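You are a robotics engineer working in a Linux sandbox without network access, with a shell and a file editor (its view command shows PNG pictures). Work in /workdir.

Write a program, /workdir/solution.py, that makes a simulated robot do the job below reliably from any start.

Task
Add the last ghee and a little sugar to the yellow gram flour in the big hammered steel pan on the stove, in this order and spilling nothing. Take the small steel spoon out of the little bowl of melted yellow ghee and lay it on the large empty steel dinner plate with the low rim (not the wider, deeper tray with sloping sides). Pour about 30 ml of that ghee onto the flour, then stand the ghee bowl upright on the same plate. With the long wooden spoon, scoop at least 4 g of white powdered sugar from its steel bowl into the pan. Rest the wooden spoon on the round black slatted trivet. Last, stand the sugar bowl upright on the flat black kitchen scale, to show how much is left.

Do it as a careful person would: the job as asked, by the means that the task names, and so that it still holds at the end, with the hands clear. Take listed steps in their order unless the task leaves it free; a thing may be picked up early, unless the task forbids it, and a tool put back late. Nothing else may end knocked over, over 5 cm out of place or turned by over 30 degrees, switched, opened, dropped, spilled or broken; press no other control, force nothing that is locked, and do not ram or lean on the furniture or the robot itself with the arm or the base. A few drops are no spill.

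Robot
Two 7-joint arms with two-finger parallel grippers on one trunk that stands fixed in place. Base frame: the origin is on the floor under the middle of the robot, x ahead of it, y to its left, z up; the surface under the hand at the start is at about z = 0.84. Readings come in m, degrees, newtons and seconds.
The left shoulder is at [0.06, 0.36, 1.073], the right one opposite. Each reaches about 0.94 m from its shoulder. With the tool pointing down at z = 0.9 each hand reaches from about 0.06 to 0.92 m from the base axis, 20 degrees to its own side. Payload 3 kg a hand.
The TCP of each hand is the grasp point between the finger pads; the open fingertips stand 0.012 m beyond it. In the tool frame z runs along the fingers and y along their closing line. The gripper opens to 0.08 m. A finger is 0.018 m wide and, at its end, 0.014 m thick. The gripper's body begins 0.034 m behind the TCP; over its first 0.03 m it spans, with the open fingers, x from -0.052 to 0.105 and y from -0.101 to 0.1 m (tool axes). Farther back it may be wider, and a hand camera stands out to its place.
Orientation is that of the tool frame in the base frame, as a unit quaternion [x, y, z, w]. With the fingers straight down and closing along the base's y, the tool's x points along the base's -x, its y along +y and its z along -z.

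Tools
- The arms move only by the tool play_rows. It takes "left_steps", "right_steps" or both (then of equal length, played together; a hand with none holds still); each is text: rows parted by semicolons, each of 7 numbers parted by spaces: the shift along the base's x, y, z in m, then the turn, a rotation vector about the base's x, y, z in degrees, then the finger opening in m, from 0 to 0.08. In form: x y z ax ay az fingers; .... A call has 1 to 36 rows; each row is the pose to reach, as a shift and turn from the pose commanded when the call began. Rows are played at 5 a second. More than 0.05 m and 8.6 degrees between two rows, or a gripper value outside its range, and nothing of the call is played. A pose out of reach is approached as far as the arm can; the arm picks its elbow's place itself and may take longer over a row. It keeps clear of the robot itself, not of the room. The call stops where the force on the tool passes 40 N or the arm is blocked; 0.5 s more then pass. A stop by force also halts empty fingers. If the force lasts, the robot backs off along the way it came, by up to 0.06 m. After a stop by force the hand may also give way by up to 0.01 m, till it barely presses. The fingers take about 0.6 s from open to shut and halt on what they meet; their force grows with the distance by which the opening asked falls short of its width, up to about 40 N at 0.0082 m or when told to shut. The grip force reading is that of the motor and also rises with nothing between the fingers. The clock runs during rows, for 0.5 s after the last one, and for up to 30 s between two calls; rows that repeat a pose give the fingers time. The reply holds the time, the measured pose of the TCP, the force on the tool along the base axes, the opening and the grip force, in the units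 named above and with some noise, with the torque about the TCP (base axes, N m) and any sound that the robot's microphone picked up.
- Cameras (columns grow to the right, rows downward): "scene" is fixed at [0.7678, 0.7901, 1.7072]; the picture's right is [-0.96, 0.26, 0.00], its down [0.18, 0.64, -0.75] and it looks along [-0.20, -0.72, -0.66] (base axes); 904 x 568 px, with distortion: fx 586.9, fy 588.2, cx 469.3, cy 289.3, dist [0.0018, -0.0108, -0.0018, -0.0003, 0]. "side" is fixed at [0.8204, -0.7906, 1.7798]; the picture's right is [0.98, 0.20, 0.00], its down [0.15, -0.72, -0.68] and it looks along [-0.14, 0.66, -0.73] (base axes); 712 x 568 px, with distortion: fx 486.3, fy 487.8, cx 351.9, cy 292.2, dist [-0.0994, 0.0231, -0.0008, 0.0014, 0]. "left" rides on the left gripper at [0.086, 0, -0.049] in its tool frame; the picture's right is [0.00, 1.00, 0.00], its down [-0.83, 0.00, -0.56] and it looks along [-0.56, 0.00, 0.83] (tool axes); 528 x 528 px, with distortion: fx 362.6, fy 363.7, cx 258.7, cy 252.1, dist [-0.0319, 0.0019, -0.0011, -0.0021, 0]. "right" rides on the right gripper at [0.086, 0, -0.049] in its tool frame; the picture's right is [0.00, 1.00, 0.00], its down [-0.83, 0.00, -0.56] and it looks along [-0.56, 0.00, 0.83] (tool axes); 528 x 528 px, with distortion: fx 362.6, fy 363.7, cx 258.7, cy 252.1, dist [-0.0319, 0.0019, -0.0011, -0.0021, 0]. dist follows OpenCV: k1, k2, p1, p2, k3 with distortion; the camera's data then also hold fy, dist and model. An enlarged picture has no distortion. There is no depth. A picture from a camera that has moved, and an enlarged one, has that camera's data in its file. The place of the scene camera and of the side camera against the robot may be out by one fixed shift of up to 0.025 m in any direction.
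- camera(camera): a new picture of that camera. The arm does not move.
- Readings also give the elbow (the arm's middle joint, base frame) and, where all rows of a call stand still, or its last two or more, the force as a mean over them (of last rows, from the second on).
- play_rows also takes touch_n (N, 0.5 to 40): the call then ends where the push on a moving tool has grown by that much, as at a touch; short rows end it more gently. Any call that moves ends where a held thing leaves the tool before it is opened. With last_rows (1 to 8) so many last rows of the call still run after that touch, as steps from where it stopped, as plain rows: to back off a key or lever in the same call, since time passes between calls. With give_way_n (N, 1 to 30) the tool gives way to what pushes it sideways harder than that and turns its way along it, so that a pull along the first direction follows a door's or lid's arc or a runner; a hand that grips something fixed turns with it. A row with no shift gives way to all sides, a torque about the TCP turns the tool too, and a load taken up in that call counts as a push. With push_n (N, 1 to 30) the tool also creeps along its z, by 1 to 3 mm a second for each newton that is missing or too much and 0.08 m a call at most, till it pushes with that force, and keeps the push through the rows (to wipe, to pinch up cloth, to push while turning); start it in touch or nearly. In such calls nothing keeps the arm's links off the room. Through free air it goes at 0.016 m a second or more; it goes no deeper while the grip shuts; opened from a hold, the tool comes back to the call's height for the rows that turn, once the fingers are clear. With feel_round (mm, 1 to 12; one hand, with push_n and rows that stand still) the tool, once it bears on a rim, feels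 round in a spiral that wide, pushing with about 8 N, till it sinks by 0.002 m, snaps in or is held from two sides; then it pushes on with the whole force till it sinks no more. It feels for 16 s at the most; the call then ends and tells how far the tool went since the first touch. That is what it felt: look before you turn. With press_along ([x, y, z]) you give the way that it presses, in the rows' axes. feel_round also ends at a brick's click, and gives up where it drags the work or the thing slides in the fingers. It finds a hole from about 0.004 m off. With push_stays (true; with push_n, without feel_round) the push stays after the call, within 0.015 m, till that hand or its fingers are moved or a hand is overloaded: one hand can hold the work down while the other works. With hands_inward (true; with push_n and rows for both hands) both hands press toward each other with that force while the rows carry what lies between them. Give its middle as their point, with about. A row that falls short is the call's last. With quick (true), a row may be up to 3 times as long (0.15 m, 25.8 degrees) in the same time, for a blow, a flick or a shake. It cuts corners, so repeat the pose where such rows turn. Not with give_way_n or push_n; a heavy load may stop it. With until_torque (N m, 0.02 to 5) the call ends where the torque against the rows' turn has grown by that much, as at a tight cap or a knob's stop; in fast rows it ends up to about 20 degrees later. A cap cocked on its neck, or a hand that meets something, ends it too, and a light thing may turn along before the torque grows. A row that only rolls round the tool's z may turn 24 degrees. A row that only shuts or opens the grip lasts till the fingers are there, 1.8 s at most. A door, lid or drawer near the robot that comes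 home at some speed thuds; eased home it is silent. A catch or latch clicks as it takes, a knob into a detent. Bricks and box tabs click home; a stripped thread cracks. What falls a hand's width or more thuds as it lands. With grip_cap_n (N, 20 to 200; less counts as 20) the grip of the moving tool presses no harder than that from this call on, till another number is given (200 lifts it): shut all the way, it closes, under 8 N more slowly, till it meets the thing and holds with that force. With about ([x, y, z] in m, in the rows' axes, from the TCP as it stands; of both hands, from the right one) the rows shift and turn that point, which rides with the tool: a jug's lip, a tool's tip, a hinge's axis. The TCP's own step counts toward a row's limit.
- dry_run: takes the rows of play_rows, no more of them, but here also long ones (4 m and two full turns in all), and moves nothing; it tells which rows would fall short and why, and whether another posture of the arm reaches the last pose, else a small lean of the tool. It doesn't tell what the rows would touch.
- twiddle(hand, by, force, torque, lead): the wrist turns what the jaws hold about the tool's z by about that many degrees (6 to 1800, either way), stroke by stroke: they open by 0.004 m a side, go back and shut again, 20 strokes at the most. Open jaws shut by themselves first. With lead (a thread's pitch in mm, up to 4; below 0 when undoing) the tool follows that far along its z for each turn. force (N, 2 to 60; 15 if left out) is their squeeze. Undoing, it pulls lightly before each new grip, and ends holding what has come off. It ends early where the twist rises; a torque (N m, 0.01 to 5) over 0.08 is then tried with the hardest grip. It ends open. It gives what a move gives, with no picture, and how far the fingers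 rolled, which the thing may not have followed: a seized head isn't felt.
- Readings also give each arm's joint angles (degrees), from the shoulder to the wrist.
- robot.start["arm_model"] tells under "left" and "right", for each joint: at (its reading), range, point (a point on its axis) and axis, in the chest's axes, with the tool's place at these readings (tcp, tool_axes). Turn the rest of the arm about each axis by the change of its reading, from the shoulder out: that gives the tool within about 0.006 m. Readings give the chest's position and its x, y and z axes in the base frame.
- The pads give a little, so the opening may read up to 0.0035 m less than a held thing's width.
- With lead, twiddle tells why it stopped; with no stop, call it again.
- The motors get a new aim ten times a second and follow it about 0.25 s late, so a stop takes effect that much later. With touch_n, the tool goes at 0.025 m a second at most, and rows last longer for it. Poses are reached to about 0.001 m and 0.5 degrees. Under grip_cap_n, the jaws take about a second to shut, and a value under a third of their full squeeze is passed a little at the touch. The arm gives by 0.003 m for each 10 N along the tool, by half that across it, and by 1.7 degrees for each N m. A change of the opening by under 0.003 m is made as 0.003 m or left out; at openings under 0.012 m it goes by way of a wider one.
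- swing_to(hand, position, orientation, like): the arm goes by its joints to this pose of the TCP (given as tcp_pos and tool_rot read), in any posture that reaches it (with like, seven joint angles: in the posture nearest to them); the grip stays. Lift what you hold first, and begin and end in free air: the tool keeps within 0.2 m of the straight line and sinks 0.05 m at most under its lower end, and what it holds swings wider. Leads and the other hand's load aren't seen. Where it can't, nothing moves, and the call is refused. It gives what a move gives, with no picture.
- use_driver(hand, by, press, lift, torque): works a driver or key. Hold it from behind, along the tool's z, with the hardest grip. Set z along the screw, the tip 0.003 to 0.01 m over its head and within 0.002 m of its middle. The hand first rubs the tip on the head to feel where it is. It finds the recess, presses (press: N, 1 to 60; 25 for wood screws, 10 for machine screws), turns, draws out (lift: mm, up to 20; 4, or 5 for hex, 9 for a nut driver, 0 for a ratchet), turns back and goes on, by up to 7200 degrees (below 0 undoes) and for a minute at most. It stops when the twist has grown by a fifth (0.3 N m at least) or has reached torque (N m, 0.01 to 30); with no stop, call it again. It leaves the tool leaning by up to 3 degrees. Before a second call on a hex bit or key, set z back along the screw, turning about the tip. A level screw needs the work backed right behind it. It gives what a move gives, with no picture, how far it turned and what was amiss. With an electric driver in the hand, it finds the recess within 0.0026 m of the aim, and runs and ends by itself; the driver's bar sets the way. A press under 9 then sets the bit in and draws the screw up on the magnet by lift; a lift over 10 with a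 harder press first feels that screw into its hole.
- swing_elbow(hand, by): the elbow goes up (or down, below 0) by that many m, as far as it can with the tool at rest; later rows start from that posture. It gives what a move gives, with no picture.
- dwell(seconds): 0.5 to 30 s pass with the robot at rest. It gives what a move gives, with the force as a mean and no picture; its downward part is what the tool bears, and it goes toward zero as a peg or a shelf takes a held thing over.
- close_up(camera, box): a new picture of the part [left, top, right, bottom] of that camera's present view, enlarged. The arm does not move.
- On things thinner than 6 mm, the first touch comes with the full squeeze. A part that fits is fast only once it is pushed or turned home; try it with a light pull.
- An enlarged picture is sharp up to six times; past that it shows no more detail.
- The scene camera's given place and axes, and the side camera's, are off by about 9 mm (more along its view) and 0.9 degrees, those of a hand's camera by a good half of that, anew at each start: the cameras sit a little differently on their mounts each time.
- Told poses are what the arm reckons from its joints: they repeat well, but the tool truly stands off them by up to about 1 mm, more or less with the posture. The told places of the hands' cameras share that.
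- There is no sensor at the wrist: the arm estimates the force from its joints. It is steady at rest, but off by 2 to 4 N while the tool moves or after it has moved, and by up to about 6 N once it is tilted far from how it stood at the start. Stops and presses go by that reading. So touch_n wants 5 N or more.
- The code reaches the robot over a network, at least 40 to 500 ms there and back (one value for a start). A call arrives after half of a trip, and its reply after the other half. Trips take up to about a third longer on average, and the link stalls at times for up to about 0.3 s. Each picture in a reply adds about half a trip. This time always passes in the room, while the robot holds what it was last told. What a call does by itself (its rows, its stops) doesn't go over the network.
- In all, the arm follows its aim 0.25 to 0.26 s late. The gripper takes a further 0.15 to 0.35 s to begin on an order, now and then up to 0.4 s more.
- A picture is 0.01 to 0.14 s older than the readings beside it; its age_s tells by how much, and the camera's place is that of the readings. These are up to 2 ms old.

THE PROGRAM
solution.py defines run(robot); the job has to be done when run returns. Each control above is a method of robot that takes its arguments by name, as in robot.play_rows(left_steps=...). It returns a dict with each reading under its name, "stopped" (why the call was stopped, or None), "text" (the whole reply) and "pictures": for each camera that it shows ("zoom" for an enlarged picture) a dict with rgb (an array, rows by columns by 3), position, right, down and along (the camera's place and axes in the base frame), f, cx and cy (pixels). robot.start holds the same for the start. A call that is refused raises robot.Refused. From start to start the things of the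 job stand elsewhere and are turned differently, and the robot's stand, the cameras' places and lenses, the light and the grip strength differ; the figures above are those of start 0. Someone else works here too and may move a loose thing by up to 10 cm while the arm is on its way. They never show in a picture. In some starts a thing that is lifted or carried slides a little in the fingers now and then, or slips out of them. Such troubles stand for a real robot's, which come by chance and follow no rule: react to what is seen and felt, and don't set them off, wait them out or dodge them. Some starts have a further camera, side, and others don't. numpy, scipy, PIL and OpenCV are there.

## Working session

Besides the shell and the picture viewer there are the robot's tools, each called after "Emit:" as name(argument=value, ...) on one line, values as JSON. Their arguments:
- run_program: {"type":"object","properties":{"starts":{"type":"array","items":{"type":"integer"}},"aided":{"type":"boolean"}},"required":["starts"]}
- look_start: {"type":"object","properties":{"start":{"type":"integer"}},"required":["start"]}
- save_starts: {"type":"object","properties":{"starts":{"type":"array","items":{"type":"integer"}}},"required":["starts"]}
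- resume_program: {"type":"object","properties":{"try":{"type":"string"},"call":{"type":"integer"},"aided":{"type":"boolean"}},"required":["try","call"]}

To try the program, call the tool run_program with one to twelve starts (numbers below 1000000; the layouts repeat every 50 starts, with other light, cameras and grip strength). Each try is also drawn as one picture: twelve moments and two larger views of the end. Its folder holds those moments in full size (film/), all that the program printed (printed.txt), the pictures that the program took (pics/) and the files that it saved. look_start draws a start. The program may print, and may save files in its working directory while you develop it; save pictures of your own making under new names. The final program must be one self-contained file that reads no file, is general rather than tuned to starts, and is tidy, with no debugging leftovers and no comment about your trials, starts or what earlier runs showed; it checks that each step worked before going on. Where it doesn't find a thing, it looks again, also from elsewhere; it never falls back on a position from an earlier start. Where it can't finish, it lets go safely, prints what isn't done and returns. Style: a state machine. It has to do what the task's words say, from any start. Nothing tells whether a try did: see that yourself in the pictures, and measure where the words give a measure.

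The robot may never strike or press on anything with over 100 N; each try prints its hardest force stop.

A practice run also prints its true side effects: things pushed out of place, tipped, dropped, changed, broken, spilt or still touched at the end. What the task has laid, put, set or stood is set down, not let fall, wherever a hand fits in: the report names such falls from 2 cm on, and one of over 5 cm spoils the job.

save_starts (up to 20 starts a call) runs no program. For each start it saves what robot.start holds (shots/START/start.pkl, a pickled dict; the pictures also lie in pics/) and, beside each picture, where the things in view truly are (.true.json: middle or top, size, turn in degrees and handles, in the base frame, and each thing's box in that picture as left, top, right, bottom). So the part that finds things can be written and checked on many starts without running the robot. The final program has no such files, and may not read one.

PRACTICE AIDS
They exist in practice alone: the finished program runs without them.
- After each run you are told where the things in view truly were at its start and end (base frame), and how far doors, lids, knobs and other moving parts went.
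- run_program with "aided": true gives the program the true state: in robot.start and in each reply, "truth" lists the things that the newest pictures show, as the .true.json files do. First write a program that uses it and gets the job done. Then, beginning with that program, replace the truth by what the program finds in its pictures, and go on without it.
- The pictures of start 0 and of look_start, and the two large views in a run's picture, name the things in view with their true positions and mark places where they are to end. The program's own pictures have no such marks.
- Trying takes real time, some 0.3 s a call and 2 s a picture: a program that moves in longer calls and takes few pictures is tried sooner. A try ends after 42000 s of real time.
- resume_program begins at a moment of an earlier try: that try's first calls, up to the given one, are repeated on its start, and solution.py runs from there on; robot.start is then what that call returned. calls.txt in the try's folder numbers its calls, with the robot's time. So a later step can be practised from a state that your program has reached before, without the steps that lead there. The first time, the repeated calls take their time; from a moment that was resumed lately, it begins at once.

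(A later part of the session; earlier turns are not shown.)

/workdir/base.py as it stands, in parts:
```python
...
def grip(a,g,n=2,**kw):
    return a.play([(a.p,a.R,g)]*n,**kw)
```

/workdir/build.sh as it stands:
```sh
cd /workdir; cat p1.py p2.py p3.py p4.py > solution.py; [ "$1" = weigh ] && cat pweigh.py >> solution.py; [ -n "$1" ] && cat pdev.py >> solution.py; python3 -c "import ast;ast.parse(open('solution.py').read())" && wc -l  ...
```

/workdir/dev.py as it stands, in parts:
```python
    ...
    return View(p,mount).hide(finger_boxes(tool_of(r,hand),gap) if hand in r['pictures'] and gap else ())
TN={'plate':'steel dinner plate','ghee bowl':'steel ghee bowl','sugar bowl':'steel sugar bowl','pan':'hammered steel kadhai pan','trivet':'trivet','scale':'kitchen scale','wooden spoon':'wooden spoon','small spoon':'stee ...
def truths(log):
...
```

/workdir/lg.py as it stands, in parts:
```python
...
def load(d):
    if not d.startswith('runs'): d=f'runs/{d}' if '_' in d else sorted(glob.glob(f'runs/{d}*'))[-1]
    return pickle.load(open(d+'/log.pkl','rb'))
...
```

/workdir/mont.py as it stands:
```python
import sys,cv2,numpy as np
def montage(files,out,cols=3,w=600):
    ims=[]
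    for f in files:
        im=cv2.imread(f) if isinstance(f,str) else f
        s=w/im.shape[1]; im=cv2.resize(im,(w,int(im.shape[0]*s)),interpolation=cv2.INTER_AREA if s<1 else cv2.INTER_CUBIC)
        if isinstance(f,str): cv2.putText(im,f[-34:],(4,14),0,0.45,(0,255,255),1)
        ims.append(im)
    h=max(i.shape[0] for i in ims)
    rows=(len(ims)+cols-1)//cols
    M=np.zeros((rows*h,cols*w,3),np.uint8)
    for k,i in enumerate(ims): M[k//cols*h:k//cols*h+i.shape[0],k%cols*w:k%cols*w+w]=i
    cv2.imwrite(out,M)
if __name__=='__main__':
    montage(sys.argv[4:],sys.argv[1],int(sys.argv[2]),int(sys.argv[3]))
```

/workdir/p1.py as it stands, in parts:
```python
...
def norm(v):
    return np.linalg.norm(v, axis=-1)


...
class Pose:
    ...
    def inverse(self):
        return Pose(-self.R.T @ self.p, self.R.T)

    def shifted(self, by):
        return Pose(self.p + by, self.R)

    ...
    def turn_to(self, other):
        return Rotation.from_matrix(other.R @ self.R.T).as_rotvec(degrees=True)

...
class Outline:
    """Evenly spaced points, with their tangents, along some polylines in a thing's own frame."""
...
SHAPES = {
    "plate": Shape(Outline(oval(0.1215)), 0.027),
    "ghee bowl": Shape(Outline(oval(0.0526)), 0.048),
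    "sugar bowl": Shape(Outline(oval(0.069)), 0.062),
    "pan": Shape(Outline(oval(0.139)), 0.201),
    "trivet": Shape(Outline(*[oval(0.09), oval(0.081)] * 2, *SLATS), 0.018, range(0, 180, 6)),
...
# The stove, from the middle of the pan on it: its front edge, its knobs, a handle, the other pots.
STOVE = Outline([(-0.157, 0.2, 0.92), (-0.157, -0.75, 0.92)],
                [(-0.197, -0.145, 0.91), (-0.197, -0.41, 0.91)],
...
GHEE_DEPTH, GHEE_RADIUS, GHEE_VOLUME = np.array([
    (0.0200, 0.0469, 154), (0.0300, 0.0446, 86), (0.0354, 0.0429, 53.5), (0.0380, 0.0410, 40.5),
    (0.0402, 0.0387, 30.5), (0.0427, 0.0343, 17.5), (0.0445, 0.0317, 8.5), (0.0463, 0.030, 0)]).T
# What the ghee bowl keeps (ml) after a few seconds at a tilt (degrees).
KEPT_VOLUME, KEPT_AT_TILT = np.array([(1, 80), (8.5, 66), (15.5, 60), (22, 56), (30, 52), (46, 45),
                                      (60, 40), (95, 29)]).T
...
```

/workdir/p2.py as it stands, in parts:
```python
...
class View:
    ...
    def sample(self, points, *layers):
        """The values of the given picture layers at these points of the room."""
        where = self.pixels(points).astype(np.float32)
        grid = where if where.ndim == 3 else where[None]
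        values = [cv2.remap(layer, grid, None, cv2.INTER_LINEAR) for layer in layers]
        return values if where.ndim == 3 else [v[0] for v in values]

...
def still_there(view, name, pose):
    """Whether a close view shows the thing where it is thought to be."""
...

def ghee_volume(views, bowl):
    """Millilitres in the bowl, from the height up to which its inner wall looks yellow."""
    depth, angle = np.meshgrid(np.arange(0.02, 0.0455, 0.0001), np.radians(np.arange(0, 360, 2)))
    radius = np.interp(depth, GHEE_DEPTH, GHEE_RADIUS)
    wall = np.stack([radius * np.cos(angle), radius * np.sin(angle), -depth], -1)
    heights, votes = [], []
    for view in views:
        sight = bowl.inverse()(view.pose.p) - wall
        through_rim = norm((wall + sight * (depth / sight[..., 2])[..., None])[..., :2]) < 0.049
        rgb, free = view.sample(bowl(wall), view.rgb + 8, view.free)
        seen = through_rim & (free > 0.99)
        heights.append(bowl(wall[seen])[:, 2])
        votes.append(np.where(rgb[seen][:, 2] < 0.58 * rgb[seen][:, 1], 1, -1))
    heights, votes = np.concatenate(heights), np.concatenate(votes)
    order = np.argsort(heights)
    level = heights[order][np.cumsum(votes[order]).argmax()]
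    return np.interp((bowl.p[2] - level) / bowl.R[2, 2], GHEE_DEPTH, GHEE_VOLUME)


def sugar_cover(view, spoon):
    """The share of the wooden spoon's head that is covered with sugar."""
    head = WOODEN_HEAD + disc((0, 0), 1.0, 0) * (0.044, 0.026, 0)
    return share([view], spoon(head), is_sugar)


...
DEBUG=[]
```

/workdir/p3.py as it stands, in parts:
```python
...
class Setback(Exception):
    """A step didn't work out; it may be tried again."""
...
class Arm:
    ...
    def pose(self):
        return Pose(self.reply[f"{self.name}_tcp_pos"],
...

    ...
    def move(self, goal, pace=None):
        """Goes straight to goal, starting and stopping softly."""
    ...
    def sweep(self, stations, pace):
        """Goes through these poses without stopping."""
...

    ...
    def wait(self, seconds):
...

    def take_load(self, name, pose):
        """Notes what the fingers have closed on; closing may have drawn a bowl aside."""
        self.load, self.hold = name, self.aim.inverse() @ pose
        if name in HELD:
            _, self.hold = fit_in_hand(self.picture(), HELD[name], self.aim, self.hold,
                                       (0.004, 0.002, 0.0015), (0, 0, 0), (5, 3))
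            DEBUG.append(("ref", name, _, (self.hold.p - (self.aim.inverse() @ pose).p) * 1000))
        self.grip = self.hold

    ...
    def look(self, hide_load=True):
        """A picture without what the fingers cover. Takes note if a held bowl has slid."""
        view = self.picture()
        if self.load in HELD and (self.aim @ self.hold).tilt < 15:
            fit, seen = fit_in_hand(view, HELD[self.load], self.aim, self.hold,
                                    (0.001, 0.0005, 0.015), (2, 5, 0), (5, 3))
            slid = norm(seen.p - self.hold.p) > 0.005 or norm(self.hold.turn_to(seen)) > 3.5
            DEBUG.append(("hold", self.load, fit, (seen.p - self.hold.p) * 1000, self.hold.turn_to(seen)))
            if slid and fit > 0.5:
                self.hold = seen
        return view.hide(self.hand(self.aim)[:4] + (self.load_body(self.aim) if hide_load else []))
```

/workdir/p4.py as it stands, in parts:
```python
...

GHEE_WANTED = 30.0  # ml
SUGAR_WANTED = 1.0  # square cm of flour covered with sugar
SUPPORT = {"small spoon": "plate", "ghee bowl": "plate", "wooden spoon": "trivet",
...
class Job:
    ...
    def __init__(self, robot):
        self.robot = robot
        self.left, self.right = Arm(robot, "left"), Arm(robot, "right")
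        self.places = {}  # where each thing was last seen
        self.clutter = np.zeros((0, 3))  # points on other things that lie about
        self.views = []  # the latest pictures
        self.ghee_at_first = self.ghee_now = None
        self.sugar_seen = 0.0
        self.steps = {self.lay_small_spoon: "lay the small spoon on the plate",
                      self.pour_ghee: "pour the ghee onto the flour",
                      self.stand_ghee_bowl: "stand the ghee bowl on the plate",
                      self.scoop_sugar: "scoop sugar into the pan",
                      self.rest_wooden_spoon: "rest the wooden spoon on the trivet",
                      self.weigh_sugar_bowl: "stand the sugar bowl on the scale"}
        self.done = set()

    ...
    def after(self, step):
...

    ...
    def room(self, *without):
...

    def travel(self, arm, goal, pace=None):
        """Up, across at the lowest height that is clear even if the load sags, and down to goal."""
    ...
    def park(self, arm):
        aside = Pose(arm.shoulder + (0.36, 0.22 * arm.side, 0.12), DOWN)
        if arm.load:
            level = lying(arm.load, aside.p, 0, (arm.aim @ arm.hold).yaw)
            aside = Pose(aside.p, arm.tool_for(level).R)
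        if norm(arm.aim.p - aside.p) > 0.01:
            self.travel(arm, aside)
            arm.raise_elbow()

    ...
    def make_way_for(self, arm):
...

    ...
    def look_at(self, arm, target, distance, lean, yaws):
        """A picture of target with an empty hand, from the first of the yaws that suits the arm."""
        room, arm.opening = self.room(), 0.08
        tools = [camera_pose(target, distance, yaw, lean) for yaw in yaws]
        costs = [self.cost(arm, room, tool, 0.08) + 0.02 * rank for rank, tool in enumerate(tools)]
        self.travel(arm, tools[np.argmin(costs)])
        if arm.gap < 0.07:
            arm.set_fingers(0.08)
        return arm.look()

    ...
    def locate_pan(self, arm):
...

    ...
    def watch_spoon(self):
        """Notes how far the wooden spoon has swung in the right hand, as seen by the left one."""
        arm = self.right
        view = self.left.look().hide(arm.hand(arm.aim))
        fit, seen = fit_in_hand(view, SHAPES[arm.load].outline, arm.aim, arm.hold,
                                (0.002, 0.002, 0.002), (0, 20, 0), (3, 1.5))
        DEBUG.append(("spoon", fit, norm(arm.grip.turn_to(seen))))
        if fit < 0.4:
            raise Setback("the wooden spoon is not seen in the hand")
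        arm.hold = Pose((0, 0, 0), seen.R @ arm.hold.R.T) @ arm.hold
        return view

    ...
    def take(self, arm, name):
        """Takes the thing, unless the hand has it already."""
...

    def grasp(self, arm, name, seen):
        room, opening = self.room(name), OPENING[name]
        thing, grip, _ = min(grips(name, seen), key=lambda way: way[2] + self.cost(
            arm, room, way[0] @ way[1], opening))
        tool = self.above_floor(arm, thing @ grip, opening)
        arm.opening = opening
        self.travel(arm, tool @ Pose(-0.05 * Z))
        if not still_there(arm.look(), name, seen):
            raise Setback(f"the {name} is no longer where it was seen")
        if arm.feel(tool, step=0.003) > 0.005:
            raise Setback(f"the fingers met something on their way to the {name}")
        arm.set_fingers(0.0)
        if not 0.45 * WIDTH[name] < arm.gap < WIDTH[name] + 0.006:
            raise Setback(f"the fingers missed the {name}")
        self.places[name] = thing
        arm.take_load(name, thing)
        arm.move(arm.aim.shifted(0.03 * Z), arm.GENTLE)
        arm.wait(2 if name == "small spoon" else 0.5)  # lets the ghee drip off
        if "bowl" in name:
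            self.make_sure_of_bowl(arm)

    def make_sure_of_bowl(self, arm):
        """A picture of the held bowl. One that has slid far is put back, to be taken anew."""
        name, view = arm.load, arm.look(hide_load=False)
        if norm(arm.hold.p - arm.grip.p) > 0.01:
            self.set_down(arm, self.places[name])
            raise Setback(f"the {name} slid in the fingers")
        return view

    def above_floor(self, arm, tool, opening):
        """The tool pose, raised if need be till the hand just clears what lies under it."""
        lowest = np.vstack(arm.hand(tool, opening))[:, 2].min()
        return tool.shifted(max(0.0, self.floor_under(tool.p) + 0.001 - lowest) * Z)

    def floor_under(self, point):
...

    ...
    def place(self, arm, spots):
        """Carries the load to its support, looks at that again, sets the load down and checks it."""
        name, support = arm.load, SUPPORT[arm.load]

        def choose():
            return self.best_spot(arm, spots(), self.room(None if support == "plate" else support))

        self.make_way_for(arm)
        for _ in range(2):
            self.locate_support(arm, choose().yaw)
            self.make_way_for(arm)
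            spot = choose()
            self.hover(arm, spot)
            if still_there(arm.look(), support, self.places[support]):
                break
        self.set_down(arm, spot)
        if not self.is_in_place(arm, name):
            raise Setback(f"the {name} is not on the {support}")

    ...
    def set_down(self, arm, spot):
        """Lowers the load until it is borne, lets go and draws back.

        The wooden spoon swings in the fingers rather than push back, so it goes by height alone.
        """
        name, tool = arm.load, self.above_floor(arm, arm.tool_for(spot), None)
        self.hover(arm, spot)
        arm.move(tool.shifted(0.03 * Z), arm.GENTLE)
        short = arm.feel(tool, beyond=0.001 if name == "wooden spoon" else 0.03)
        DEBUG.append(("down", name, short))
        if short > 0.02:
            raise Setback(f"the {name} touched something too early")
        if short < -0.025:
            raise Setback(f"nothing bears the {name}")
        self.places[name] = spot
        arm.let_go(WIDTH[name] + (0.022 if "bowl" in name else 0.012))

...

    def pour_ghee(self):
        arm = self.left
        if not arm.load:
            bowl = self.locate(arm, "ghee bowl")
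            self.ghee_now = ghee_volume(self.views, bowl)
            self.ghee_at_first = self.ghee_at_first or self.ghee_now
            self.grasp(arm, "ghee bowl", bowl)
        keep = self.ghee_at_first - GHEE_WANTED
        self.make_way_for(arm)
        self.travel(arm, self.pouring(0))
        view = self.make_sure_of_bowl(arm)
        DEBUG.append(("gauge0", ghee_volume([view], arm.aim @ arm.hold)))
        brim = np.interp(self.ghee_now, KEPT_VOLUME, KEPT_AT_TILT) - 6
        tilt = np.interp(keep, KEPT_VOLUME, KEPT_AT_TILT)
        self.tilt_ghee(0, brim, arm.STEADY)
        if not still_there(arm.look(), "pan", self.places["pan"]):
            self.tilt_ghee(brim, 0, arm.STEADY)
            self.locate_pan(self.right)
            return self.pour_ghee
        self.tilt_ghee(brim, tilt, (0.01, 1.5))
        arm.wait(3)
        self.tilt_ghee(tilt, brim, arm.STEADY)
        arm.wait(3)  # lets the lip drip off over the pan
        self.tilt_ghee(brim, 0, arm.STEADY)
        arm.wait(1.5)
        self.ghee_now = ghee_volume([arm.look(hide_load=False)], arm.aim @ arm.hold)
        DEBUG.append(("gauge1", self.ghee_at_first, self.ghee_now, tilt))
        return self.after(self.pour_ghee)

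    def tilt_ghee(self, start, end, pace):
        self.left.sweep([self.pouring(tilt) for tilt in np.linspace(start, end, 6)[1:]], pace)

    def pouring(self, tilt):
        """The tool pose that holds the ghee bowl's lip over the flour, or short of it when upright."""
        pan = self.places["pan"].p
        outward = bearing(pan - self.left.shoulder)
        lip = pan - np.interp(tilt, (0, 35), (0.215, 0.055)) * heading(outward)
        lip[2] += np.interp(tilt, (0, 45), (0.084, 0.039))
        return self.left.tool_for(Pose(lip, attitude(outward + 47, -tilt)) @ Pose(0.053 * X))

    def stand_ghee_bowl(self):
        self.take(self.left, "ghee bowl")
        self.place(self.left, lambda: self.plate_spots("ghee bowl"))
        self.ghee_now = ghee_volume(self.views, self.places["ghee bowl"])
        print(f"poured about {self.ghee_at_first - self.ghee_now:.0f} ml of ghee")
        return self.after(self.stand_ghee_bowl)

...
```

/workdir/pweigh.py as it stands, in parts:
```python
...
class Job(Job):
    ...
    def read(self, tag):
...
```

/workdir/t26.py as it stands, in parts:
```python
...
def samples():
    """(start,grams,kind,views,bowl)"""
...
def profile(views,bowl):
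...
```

```bash
cd /workdir
cat dev.py | head -60
cat > t27.py <<'E'
from t26 import *
import warnings; warnings.simplefilter('ignore')
S=samples()
for kind in ('hand','two'):
  print(kind)
  for s,g,k,vs,b in sorted(S,key=lambda x:-x[1]):
    if k!=kind: continue
    d,A=profile(vs,b); f=np.nanmedian(A[...,2]/A[...,1],0); base=np.nanmedian(f[d<.028]); f=f/base
    n=np.isfinite(A[...,0]).sum(0)
    out=[d[np.nanargmax(np.cumsum(np.nan_to_num(np.sign(f-t))))]*1000 for t in (.9,.85,.8,.75,.7,.6)]
    print(s,g,round(base,2),np.round(out,1),round(np.nanmin(f),2),n[[0,30,60,90]], round(b.tilt,1))
E
python3 t27.py
python3 - <<'E'
import json,glob
import sys; sys.path.insert(0,'/workdir')
from dev import *
import pickle
o=[]
for s in range(50):
    T={}
    for f in glob.glob(f'/workdir/shots/{s}/pics/*.true.json'):
        j=json.load(open(f)); j=j if isinstance(j,list) else j.get('things',j)
        for t in j: T[t['name']]=t
    if s==0: print(list(T))
    try: o.append((round(T[TN['sugar bowl']]['centre'][0]-T[TN['pan']]['centre'][0],3),round(T[TN['sugar bowl']]['centre'][1]-T[TN['pan']]['centre'][1],3),s))
    except Exception as e: print(s,repr(e)); break
print(sorted(o)[::-1][:20])
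E
```

```text
import pickle,glob,time,sys
exec("".join(open(f"p{k}.py").read() for k in (1,2,3,4)))
from mont import montage
np.set_printoptions(precision=4,suppress=True,linewidth=170)
def finger_boxes(tool,gap): return [tool(p) for p in hand_parts(round(gap,3))[:4]]
def tool_of(r,hand):
    v=View(r['pictures'].get(hand) or r['pictures']['zoom'],np.zeros(6))
    c,s=np.cos(np.radians(34.1)),np.sin(np.radians(34.1))
    return v.told@Pose(CAMERA_AT,np.column_stack([[0,1,0],[-c,0,-s],[-s,0,c]])).inverse()
def mkview(r,hand,mount=np.zeros(6),gap=.08):
    p=r['pictures'].get(hand) or r['pictures']['zoom']
    return View(p,mount).hide(finger_boxes(tool_of(r,hand),gap) if hand in r['pictures'] and gap else ())
TN={'plate':'steel dinner plate','ghee bowl':'steel ghee bowl','sugar bowl':'steel sugar bowl','pan':'hammered steel kadhai pan','trivet':'trivet','scale':'kitchen scale','wooden spoon':'wooden spoon','small spoon':'steel ghee spoon'}
def truths(log):
    T={}
    for t,r in log: T.update({q['name']:q for q in r.get('truth',[])})
    if 'kitchen scale pan' in T: T['kitchen scale']={'centre':np.array(T['kitchen scale pan']['top'])-[.018,0,0]}
    return {k:np.array(T[v]['centre']) for k,v in TN.items() if v in T}
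def draw(v,pts=(),col=(0,0,255),s=1):
    im=cv2.resize((v.rgb*(.6+.4*v.free[...,None]))[...,::-1].astype(np.uint8),None,fx=s,fy=s,interpolation=cv2.INTER_CUBIC)
    for P in pts:
        for u in v.pixels(P): cv2.circle(im,tuple(int(k) for k in np.round((u+.5)*s-.5)),1 if s>1 else 0,col,-1)
    return im
hand
24 126 0.96 [31.6 32.  32.2 32.8 33.4 34. ] 0.42 [48 59 56 50] 0.0
33 126 0.95 [32.4 32.6 32.8 33.2 33.8 34.6] 0.4 [45 52 57 52] 0.0
7 126 0.94 [31.6 31.8 32.  32.4 33.4 34. ] 0.36 [40 51 58 54] 0.0
17 126 1.07 [32.8 33.  33.4 34.2 34.6 35.4] 0.4 [48 65 61 58] 0.0
32 126 1.01 [31.8 32.  32.4 33.6 33.8 34.4] 0.45 [39 43 46 17] 0.0
40 126 0.97 [32.6 32.8 33.  34.  34.4 35. ] 0.38 [54 64 58 53] 0.0
14 126 1.03 [31.8 32.2 32.4 33.8 34.4 35. ] 0.48 [43 49 56 51] 0.0
5 126 1.06 [32.  32.2 32.4 33.  33.6 34.2] 0.44 [42 49 51 28] 0.0
24 108 0.96 [35.4 35.6 35.8 36.4 36.6 37.2] 0.45 [49 61 57 51] 0.0
33 104 0.95 [36.6 36.8 37.2 37.6 38.  38.6] 0.4 [44 53 58 53] 0.0
7 104 0.94 [36.4 36.6 36.8 37.  37.6 38.4] 0.36 [41 51 59 54] 0.0
32 100 1.01 [37.2 37.4 37.6 38.6 38.8 39.2] 0.45 [38 43 45  0] 0.0
5 100 1.05 [37.  37.4 38.  38.6 39.  39.6] 0.45 [42 48 50 26] 0.0
40 97 0.98 [38.6 39.  39.8 40.2 40.4 41.2] 0.45 [52 63 58 52] 0.0
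17 96 1.07 [38.4 38.8 39.8 40.2 40.4 41. ] 0.46 [50 66 61 58] 0.0
14 95 1.04 [38.6 38.8 39.8 40.2 40.4 41.2] 0.51 [43 49 57 51] 0.0
two
24 126 0.92 [30.2 30.8 31.4 32.  32.4 34. ] 0.16 [293 293 295 311] 0.0
24 126 0.92 [30.6 31.4 32.  32.6 33.2 34.6] 0.2 [290 290 292 306] 0.0
33 126 0.9 [30.8 31.6 32.2 32.8 33.4 34.6] 0.15 [294 295 296 314] 0.0
33 126 0.9 [30.8 31.4 32.2 32.6 33.2 34.6] 0.13 [294 294 295 311] 0.0
7 126 0.9 [30.4 31.2 31.8 32.4 33.  34.4] 0.2 [295 295 297 317] 0.0
7 126 0.9 [30.4 31.2 32.  32.4 33.  34.4] 0.12 [293 293 295 311] 0.0
17 126 1.04 [30.8 31.8 32.6 33.6 34.2 35.4] 0.19 [294 294 296 314] 0.0
17 126 1.04 [31.  31.8 32.4 33.  33.6 35.4] 0.16 [293 293 295 311] 0.0
17 126 1.04 [31.  31.8 32.6 33.2 33.8 35.4] 0.16 [293 293 293 309] 0.0
17 126 1.03 [31.  31.8 32.4 33.  33.8 35.4] 0.17 [293 293 295 310] 0.0
32 126 0.94 [31.  31.6 32.2 32.8 33.4 34.8] 0.16 [294 294 295 313] 0.0
32 126 0.93 [31.  31.6 32.2 32.8 33.2 34.6] 0.15 [293 293 294 309] 0.0
32 126 0.93 [31.  31.6 32.2 32.6 33.2 34.6] 0.15 [294 294 294 310] 0.0
32 126 0.93 [30.8 31.4 32.  32.6 33.  34.6] 0.15 [293 293 294 310] 0.0
40 126 0.94 [31.2 32.2 33.  33.8 34.4 35.6] 0.17 [293 293 294 311] 0.0
40 126 0.94 [31.4 32.4 33.  33.8 34.6 35.8] 0.17 [292 292 293 307] 0.0
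40 126 0.95 [31.6 32.4 33.2 33.8 34.2 35.6] 0.17 [291 291 293 307] 0.0
40 126 0.94 [31.6 32.4 33.  33.6 34.2 35.6] 0.17 [292 292 292 307] 0.0
14 126 0.98 [30.6 31.2 32.  32.4 33.2 34.6] 0.15 [293 293 294 310] 0.0
14 126 0.98 [31.4 32.2 32.8 33.6 34.4 35.8] 0.14 [292 291 293 307] 0.0
14 126 0.99 [31.4 32.2 33.  33.6 34.2 35.6] 0.14 [292 292 294 308] 0.0
14 126 0.98 [31.4 32.2 32.8 33.4 34.  35.6] 0.15 [293 292 293 309] 0.0
5 126 0.99 [30.2 31.  31.6 32.  32.6 34.4] 0.17 [293 293 294 310] 0.0
5 126 0.99 [30.6 31.4 32.  32.6 33.2 34.8] 0.15 [292 291 292 306] 0.0
5 126 0.98 [30.8 31.4 32.  32.4 33.  34.8] 0.14 [291 291 293 305] 0.0
5 126 0.98 [30.8 31.4 32.  32.4 33.2 35. ] 0.15 [292 291 292 306] 0.0
24 108 0.93 [35.4 35.8 36.4 36.8 37.2 38.4] 0.18 [293 292 293 309] 0.0
24 108 0.93 [35.2 35.8 36.  36.6 37.  38.2] 0.23 [290 289 289 302] 0.0
33 104 0.9 [36.6 37.  37.6 38.  38.6 39.6] 0.24 [293 293 295 312] 0.0
33 104 0.91 [36.2 36.8 37.2 37.6 38.  39. ] 0.19 [293 293 295 311] 0.0
7 104 0.9 [36.6 37.  37.4 37.8 38.6 39.6] 0.26 [294 294 296 315] 0.0
7 104 0.91 [36.4 36.8 37.2 37.6 38.  39. ] 0.19 [293 293 295 311] 0.0
32 100 0.94 [38.6 39.  39.8 40.4 40.6 41.6] 0.31 [294 294 296 313] 0.0
32 100 0.94 [38.2 38.8 39.4 40.  40.4 41. ] 0.28 [293 293 294 309] 0.0
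32 100 0.94 [38.2 38.6 39.4 40.  40.4 41. ] 0.28 [293 293 293 307] 0.0
32 100 0.94 [38.2 38.8 39.4 40.  40.4 41. ] 0.28 [294 293 295 310] 0.0
5 100 0.99 [37.  37.6 38.  38.4 39.  40.2] 0.28 [293 293 294 310] 0.0
5 100 0.99 [38.  38.6 39.2 39.8 40.2 41. ] 0.26 [292 291 293 307] 0.0
5 100 0.99 [38.  38.4 39.2 39.6 40.2 40.8] 0.26 [292 291 292 305] 0.0
5 100 0.99 [38.  38.4 39.2 39.8 40.2 41. ] 0.25 [291 291 291 305] 0.0
40 97 0.94 [38.6 39.4 40.  40.4 40.8 41.4] 0.29 [293 292 294 310] 0.0
40 97 0.95 [38.4 39.  39.6 40.2 40.6 41.2] 0.27 [291 291 293 307] 0.0
40 97 0.95 [39.2 39.8 40.4 40.8 41.  41.8] 0.3 [292 292 292 307] 0.0
40 97 0.95 [39.2 39.8 40.4 40.6 41.  41.6] 0.3 [292 291 292 306] 0.0
17 96 1.03 [39.6 40.2 40.6 40.8 41.2 42. ] 0.35 [294 294 296 314] 0.0
17 96 1.04 [39.6 40.  40.4 40.8 41.  41.8] 0.32 [293 293 294 309] 0.0
17 96 1.04 [39.6 40.  40.4 40.8 41.2 41.8] 0.31 [293 293 295 311] 0.0
17 96 1.04 [39.6 40.2 40.4 40.8 41.2 41.8] 0.31 [293 293 293 309] 0.0
14 95 0.98 [40.2 40.4 40.8 41.2 41.6 42.4] 0.36 [293 293 294 311] 0.0
14 95 0.99 [39.8 40.2 40.6 41.  41.2 42. ] 0.31 [292 292 292 308] 0.0
14 95 0.99 [39.8 40.2 40.6 41.  41.2 42. ] 0.31 [292 292 293 308] 0.0
14 95 0.99 [40.  40.4 40.6 41.  41.2 42. ] 0.31 [293 292 294 309] 0.0
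['steel ghee spoon', 'steel dinner plate', 'steel ghee bowl', 'hammered steel kadhai pan', 'wooden spoon', 'steel sugar bowl', 'trivet', 'kitchen scale pan']
[(-0.224, 0.028, 7), (-0.225, 0.023, 41), (-0.226, 0.074, 33), (-0.227, 0.062, 5), (-0.233, 0.078, 24), (-0.237, 0.064, 43), (-0.241, 0.093, 1), (-0.243, 0.067, 3), (-0.246, 0.08, 36), (-0.25, 0.043, 13), (-0.251, 0.092, 38), (-0.251, 0.038, 10), (-0.259, 0.072, 45), (-0.259, 0.02, 42), (-0.261, 0.045, 48), (-0.261, 0.023, 32), (-0.262, 0.067, 40), (-0.263, 0.069, 35), (-0.264, 0.075, 39), (-0.268, 0.086, 25)]
```

```bash
cd /workdir; mkdir -p tmp/bak5; cp p[1-4].py tmp/bak5/
python3 - <<'E'
import re
def sub(f,a,b):
    s=open(f).read(); assert s.count(a)==1,(f,a,s.count(a)); open(f,'w').write(s.replace(a,b))
# 1 callers
sub('p3.py',"(0.004, 0.002, 0.0015), (0, 0, 0), (5, 3))","(0.003, 0.002, 0.0015), (0, 0, 0), (5, 3))")
sub('p3.py',"(0.001, 0.0005, 0.015), (2, 5, 0), (5, 3))","(0.0015, 0.0005, 0.004), (1, 5, 0), (5, 3))")
sub('p3.py',"> 0.005 or norm(self.hold.turn_to(seen)) > 3.5","> 0.006 or norm(self.hold.turn_to(seen)) > 4")
sub('p4.py',"(0, 20, 0), (3, 1.5))","(0, 5, 0), (3, 1.5))")
# 2 lip
sub('p1.py','''STOVE = Outline([(-0.157, 0.2, 0.92), (-0.157, -0.75, 0.92)],''','''STOVE_FRONT = -0.157
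STOVE = Outline([(STOVE_FRONT, 0.2, 0.92), (STOVE_FRONT, -0.75, 0.92)],''')
sub('p4.py','''        self.places[name] = thing
        arm.take_load(name, thing)
        arm.move(arm.aim.shifted(0.03 * Z), arm.GENTLE)
''','''        arm.take_load(name, thing)
        # The stove's top juts out, so what stands close to it is drawn back before it is lifted.
        gap = self.places["pan"].p[0] + STOVE_FRONT - thing(SHAPES[name].body)[:, 0].max()
        back = min(gap - 0.02, 0) * X
        self.places[name] = thing.shifted(back)
        if back.any():
            arm.sweep([arm.aim.shifted(0.003 * Z), arm.aim.shifted(0.003 * Z + back)], (0.004, 2))
        arm.move(arm.aim.shifted(0.03 * Z), arm.GENTLE)
''')
sub('p4.py',"if norm(arm.hold.p - arm.grip.p) > 0.01:","if norm(arm.hold.p - arm.grip.p) > 0.01 or norm(arm.grip.turn_to(arm.hold)) > 10:")
# 3 guard
sub('p4.py','''        room, arm.opening = self.room(), 0.08
''','''        if arm.load:
            raise Setback(f"the {arm.name} hand is not free to look")
        room, arm.opening = self.room(), 0.08
''')
# 4 spoons
sub('p4.py',"The wooden spoon swings in the fingers rather than push back, so it goes by height alone.","A spoon swings in the fingers rather than push back, so it goes by height alone.")
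sub('p4.py','beyond=0.001 if name == "wooden spoon" else 0.03)','beyond=0.03 if "bowl" in name else 0.0)')
sub('p4.py',"self.floor_under(tool.p) + 0.001 - lowest","self.floor_under(tool.p) + 0.002 - lowest")
# 5 gauge
s=open('p2.py').read(); a=s.index('def ghee_volume'); b=s.index('def sugar_cover')
open('p2.py','w').write(s[:a]+'''def ghee_volume(view, bowl):
    """Millilitres in a level bowl, from the depth at which its inner wall turns yellow."""
    depths = np.arange(0.02, 0.044, 0.0001)
    depth, angle = np.meshgrid(depths, np.radians(np.arange(0, 360, 2)))
    radius = np.interp(depth, GHEE_DEPTH, GHEE_RADIUS)
    wall = np.stack([radius * np.cos(angle), radius * np.sin(angle), -depth], -1)
    sight = bowl.inverse()(view.pose.p) - wall
    through_rim = norm((wall + sight * (depth / sight[..., 2])[..., None])[..., :2]) < 0.049
    rgb, free = view.sample(bowl(wall), view.rgb + 8, view.free)
    blue = np.ma.median(np.ma.array(rgb[..., 2] / rgb[..., 1], mask=~through_rim | (free < 0.99)), 0)
    bare = blue > 0.85 * np.ma.median(blue[depths < 0.026])
    edge = depths[np.cumsum(np.ma.where(bare, 1, -1).filled(0)).argmax()]
    return np.interp(edge + GHEE_GLOW, GHEE_DEPTH, GHEE_VOLUME)


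'''+s[b:])
sub('p1.py','''# What the ghee bowl keeps''','''GHEE_GLOW = 0.0028  # how far above the ghee the steel mirrors its colour
# What the ghee bowl keeps''')
sub('p1.py',"(15.5, 60), (22, 56), (30, 52), (46, 45)","(16.5, 60), (23, 56), (30.5, 52), (46, 45)")
sub('p4.py',"SUGAR_WANTED = 1.0  # square cm of flour covered with sugar","SUGAR_WANTED = 7.0  # square cm of flour covered with sugar, which is about 6 g")
s=open('p4.py').read(); a=s.index('    def pour_ghee'); b=s.index('    def tilt_ghee')
open('p4.py','w').write(s[:a]+'''    def pour_ghee(self):
        """Tilts the bowl as far as leaves the right amount in it, and farther if too much stays."""
        arm = self.left
        self.take(arm, "ghee bowl")
        self.make_way_for(arm)
        ghee = self.gauge_ghee()
        self.ghee_at_first = self.ghee_at_first or ghee
        keep = self.ghee_at_first - GHEE_WANTED
        brim, tilt = np.interp((ghee, keep), KEPT_VOLUME, KEPT_AT_TILT) + (-6, self.extra_tilt)
        if ghee > keep + GHEE_SLACK:
            self.tilt_ghee(0, brim, arm.STEADY)
            if not still_there(arm.look(), "pan", self.places["pan"]):
                self.tilt_ghee(brim, 0, arm.STEADY)
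                self.locate_pan(self.right)
                return self.pour_ghee
            self.tilt_ghee(brim, tilt, (0.01, 1.5))
            arm.wait(3)
            self.tilt_ghee(tilt, brim, arm.STEADY)
            arm.wait(3)  # lets the lip drip off over the pan
            self.tilt_ghee(brim, 0, arm.STEADY)
            ghee = self.gauge_ghee()
        DEBUG.append(("gauge", self.ghee_at_first, ghee, tilt))
        print(f"poured about {self.ghee_at_first - ghee:.0f} ml of ghee")
        if ghee > keep + GHEE_SLACK and self.extra_tilt < 6:
            self.extra_tilt += 3
            return self.pour_ghee
        return self.after(self.pour_ghee)

    def gauge_ghee(self):
        """Millilitres in the held bowl, level and at rest in front of the pan."""
        arm = self.left
        self.travel(arm, self.pouring(0))
        arm.wait(1)
        view = self.make_sure_of_bowl(arm)
        if (arm.aim @ arm.hold).tilt > 2:
            return self.gauge_ghee()
        return ghee_volume(view, arm.aim @ arm.hold)

'''+s[b:])
sub('p4.py','''GHEE_WANTED = 30.0  # ml''','''GHEE_WANTED, GHEE_SLACK = 30.0, 4.5  # ml''')
sub('p4.py','''        self.ghee_at_first = self.ghee_now = None
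''','''        self.ghee_at_first = None
        self.extra_tilt = 0.0
''')
sub('p4.py','''        self.ghee_now = ghee_volume(self.views, self.places["ghee bowl"])
        print(f"poured about {self.ghee_at_first - self.ghee_now:.0f} ml of ghee")
''','')
E
cat > t28.py <<'E'
from t26 import *
S=[x for x in samples() if x[2]=='hand']
for (s,g,k,vs,b),(_,g2,_,vs2,b2) in zip(S[::2],S[1::2]):
    a,c=ghee_volume(vs[0],b),ghee_volume(vs2[0],b2)
    print(s,round(a,1),round(c,1),'poured',round(a-c,1),'true',round((g-g2)/.91,1))
E
python3 t28.py
python3 - <<'E'
import sys; sys.path.insert(0,'/workdir')
from lg import *
for d in sorted(glob.glob('runs/015*')):
    print(d[5:],[(e['debug'][1][:7],round(float(e['debug'][2]),2)) for e in load(d) if 'debug' in e and e['debug'][0]=='still'])
E
```

```text
24 57.7 38.7 poured 19.0 true 19.8
33 53.0 33.2 poured 19.8 true 24.2
7 58.3 34.1 poured 24.2 true 24.2
17 51.0 22.7 poured 28.3 true 33.0
32 56.5 30.5 poured 26.0 true 28.6
40 52.5 22.7 poured 29.8 true 31.9
14 56.5 23.2 poured 33.3 true 34.1
5 55.3 31.0 poured 24.4 true 28.6
015_start14 [('small s', 1.63), ('plate', 1.67), ('ghee bo', 2.02), ('ghee bo', 1.88), ('ghee bo', 1.89), ('ghee bo', 1.88), ('ghee bo', 1.94), ('pan', 1.63), ('plate', 0.61), ('ghee bo', 1.66), ('ghee bo', 1.92), ('ghee bo', 1.88), ('ghee bo', 1.89), ('sugar b', 1.78), ('wooden ', 1.34)]
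015_start17 [('small s', 1.56), ('plate', 1.72), ('ghee bo', 2.0), ('ghee bo', 1.8), ('ghee bo', 1.79), ('ghee bo', 1.82), ('ghee bo', 1.83), ('pan', 1.61), ('plate', 0.44), ('ghee bo', 1.65), ('ghee bo', 1.81), ('ghee bo', 1.82), ('ghee bo', 1.81), ('sugar b', 1.76), ('sugar b', 1.77), ('sugar b', 1.72), ('wooden ', 1.35), ('sugar b', 1.83), ('trivet', 0.84), ('trivet', 0.85), ('trivet', 0.85), ('trivet', 0.84), ('trivet', 0.85), ('trivet', 0.85)]
015_start24 [('small s', 1.59), ('plate', 1.82), ('ghee bo', 2.03), ('ghee bo', 1.82), ('ghee bo', 2.02), ('pan', 1.62), ('plate', 0.62), ('ghee bo', 1.8), ('ghee bo', 1.88), ('sugar b', 1.89), ('sugar b', 1.83), ('wooden ', 1.31), ('sugar b', 1.95), ('trivet', 0.89), ('sugar b', 1.74), ('scale', 0.53)]
015_start32 [('small s', 1.56), ('plate', 1.81), ('ghee bo', 2.01), ('ghee bo', 1.81), ('ghee bo', 1.81), ('ghee bo', 1.8), ('ghee bo', 1.8), ('pan', 1.53), ('plate', 0.46), ('ghee bo', 1.63), ('ghee bo', 1.83), ('ghee bo', 1.82), ('ghee bo', 1.83), ('sugar b', 1.76), ('wooden ', 1.51), ('wooden ', 1.36)]
015_start33 [('small s', 1.65), ('plate', 1.74), ('ghee bo', 2.01), ('ghee bo', 1.82), ('ghee bo', 2.01), ('pan', 1.51), ('plate', 0.53), ('ghee bo', 1.7), ('ghee bo', 1.85), ('sugar b', 1.77), ('sugar b', 1.68), ('wooden ', 1.34), ('trivet', 0.79), ('sugar b', 1.85), ('sugar b', 1.84), ('scale', 0.5)]
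015_start40 [('small s', 1.65), ('plate', 1.64), ('ghee bo', 1.98), ('ghee bo', 1.75), ('ghee bo', 1.75), ('ghee bo', 1.73), ('ghee bo', 1.76), ('pan', 1.59), ('plate', 0.56), ('ghee bo', 1.61), ('ghee bo', 1.81), ('ghee bo', 1.75), ('ghee bo', 1.83), ('sugar b', 1.85), ('wooden ', 1.33)]
015_start5 [('small s', 1.62), ('plate', 1.77), ('ghee bo', 1.99), ('ghee bo', 1.86), ('ghee bo', 1.84), ('ghee bo', 1.86), ('ghee bo', 1.84), ('pan', 1.61), ('plate', 0.51), ('ghee bo', 1.62), ('ghee bo', 1.87), ('ghee bo', 1.86), ('ghee bo', 1.87), ('sugar b', 1.53), ('sugar b', 1.55), ('wooden ', 1.33)]
015_start7 [('small s', 1.64), ('plate', 1.58), ('ghee bo', 2.08), ('ghee bo', 1.86), ('ghee bo', 2.07), ('pan', 1.53), ('plate', 0.49), ('ghee bo', 1.76), ('ghee bo', 1.89), ('sugar b', 2.01), ('wooden ', 1.29)]<string>:549: RuntimeWarning: invalid value encountered in divide
```

```bash
cd /workdir; python3 - <<'E'
def sub(f,a,b):
    s=open(f).read(); assert s.count(a)==1,(f,a,s.count(a)); open(f,'w').write(s.replace(a,b))
sub('p1.py','''(0.0300, 0.0446, 86), (0.0354, 0.0429, 53.5), (0.0380, 0.0410, 40.5),
    (0.0402, 0.0387, 30.5), (0.0427, 0.0343, 17.5),''','''(0.0300, 0.0446, 87), (0.0354, 0.0429, 54.5), (0.0380, 0.0410, 39.5),
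    (0.0402, 0.0387, 28.5), (0.0427, 0.0343, 17.0),''')
sub('p4.py','''        self.travel(arm, self.pouring(0))
        arm.wait(1)
        view = self.make_sure_of_bowl(arm)
        if (arm.aim @ arm.hold).tilt > 2:
            return self.gauge_ghee()
        return''','''        for _ in range(2):
            self.travel(arm, self.pouring(0))
            arm.wait(1.5)
            view = self.make_sure_of_bowl(arm)
            if (arm.aim @ arm.hold).tilt < 2:
                break
        return''')
sub('p4.py','''        back = min(gap - 0.02, 0) * X
        self.places[name] = thing.shifted(back)
        if back.any():
            arm.sweep([arm.aim.shifted(0.003 * Z), arm.aim.shifted(0.003 * Z + back)], (0.004, 2))
''','''        if "bowl" in name and gap < 0.02:
            eased, back = arm.aim.shifted(0.003 * Z), (gap - 0.02) * X
            thing = thing.shifted(back)
            arm.sweep([eased, eased.shifted(back)], (0.004, 2))
        self.places[name] = thing
''')
E
python3 t28.py; sh build.sh dev
```

```text
24 58.7 37.5 poured 21.2 true 19.8
33 53.9 31.5 poured 22.4 true 24.2
7 59.3 32.5 poured 26.8 true 24.2
17 51.6 21.6 poured 30.0 true 33.0
32 57.5 28.5 poured 29.0 true 28.6
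40 53.3 21.6 poured 31.7 true 31.9
14 57.5 22.1 poured 35.4 true 34.1
5 56.3 29.0 poured 27.3 true 28.6
1352 solution.py
<string>:549: RuntimeWarning: invalid value encountered in divide
```

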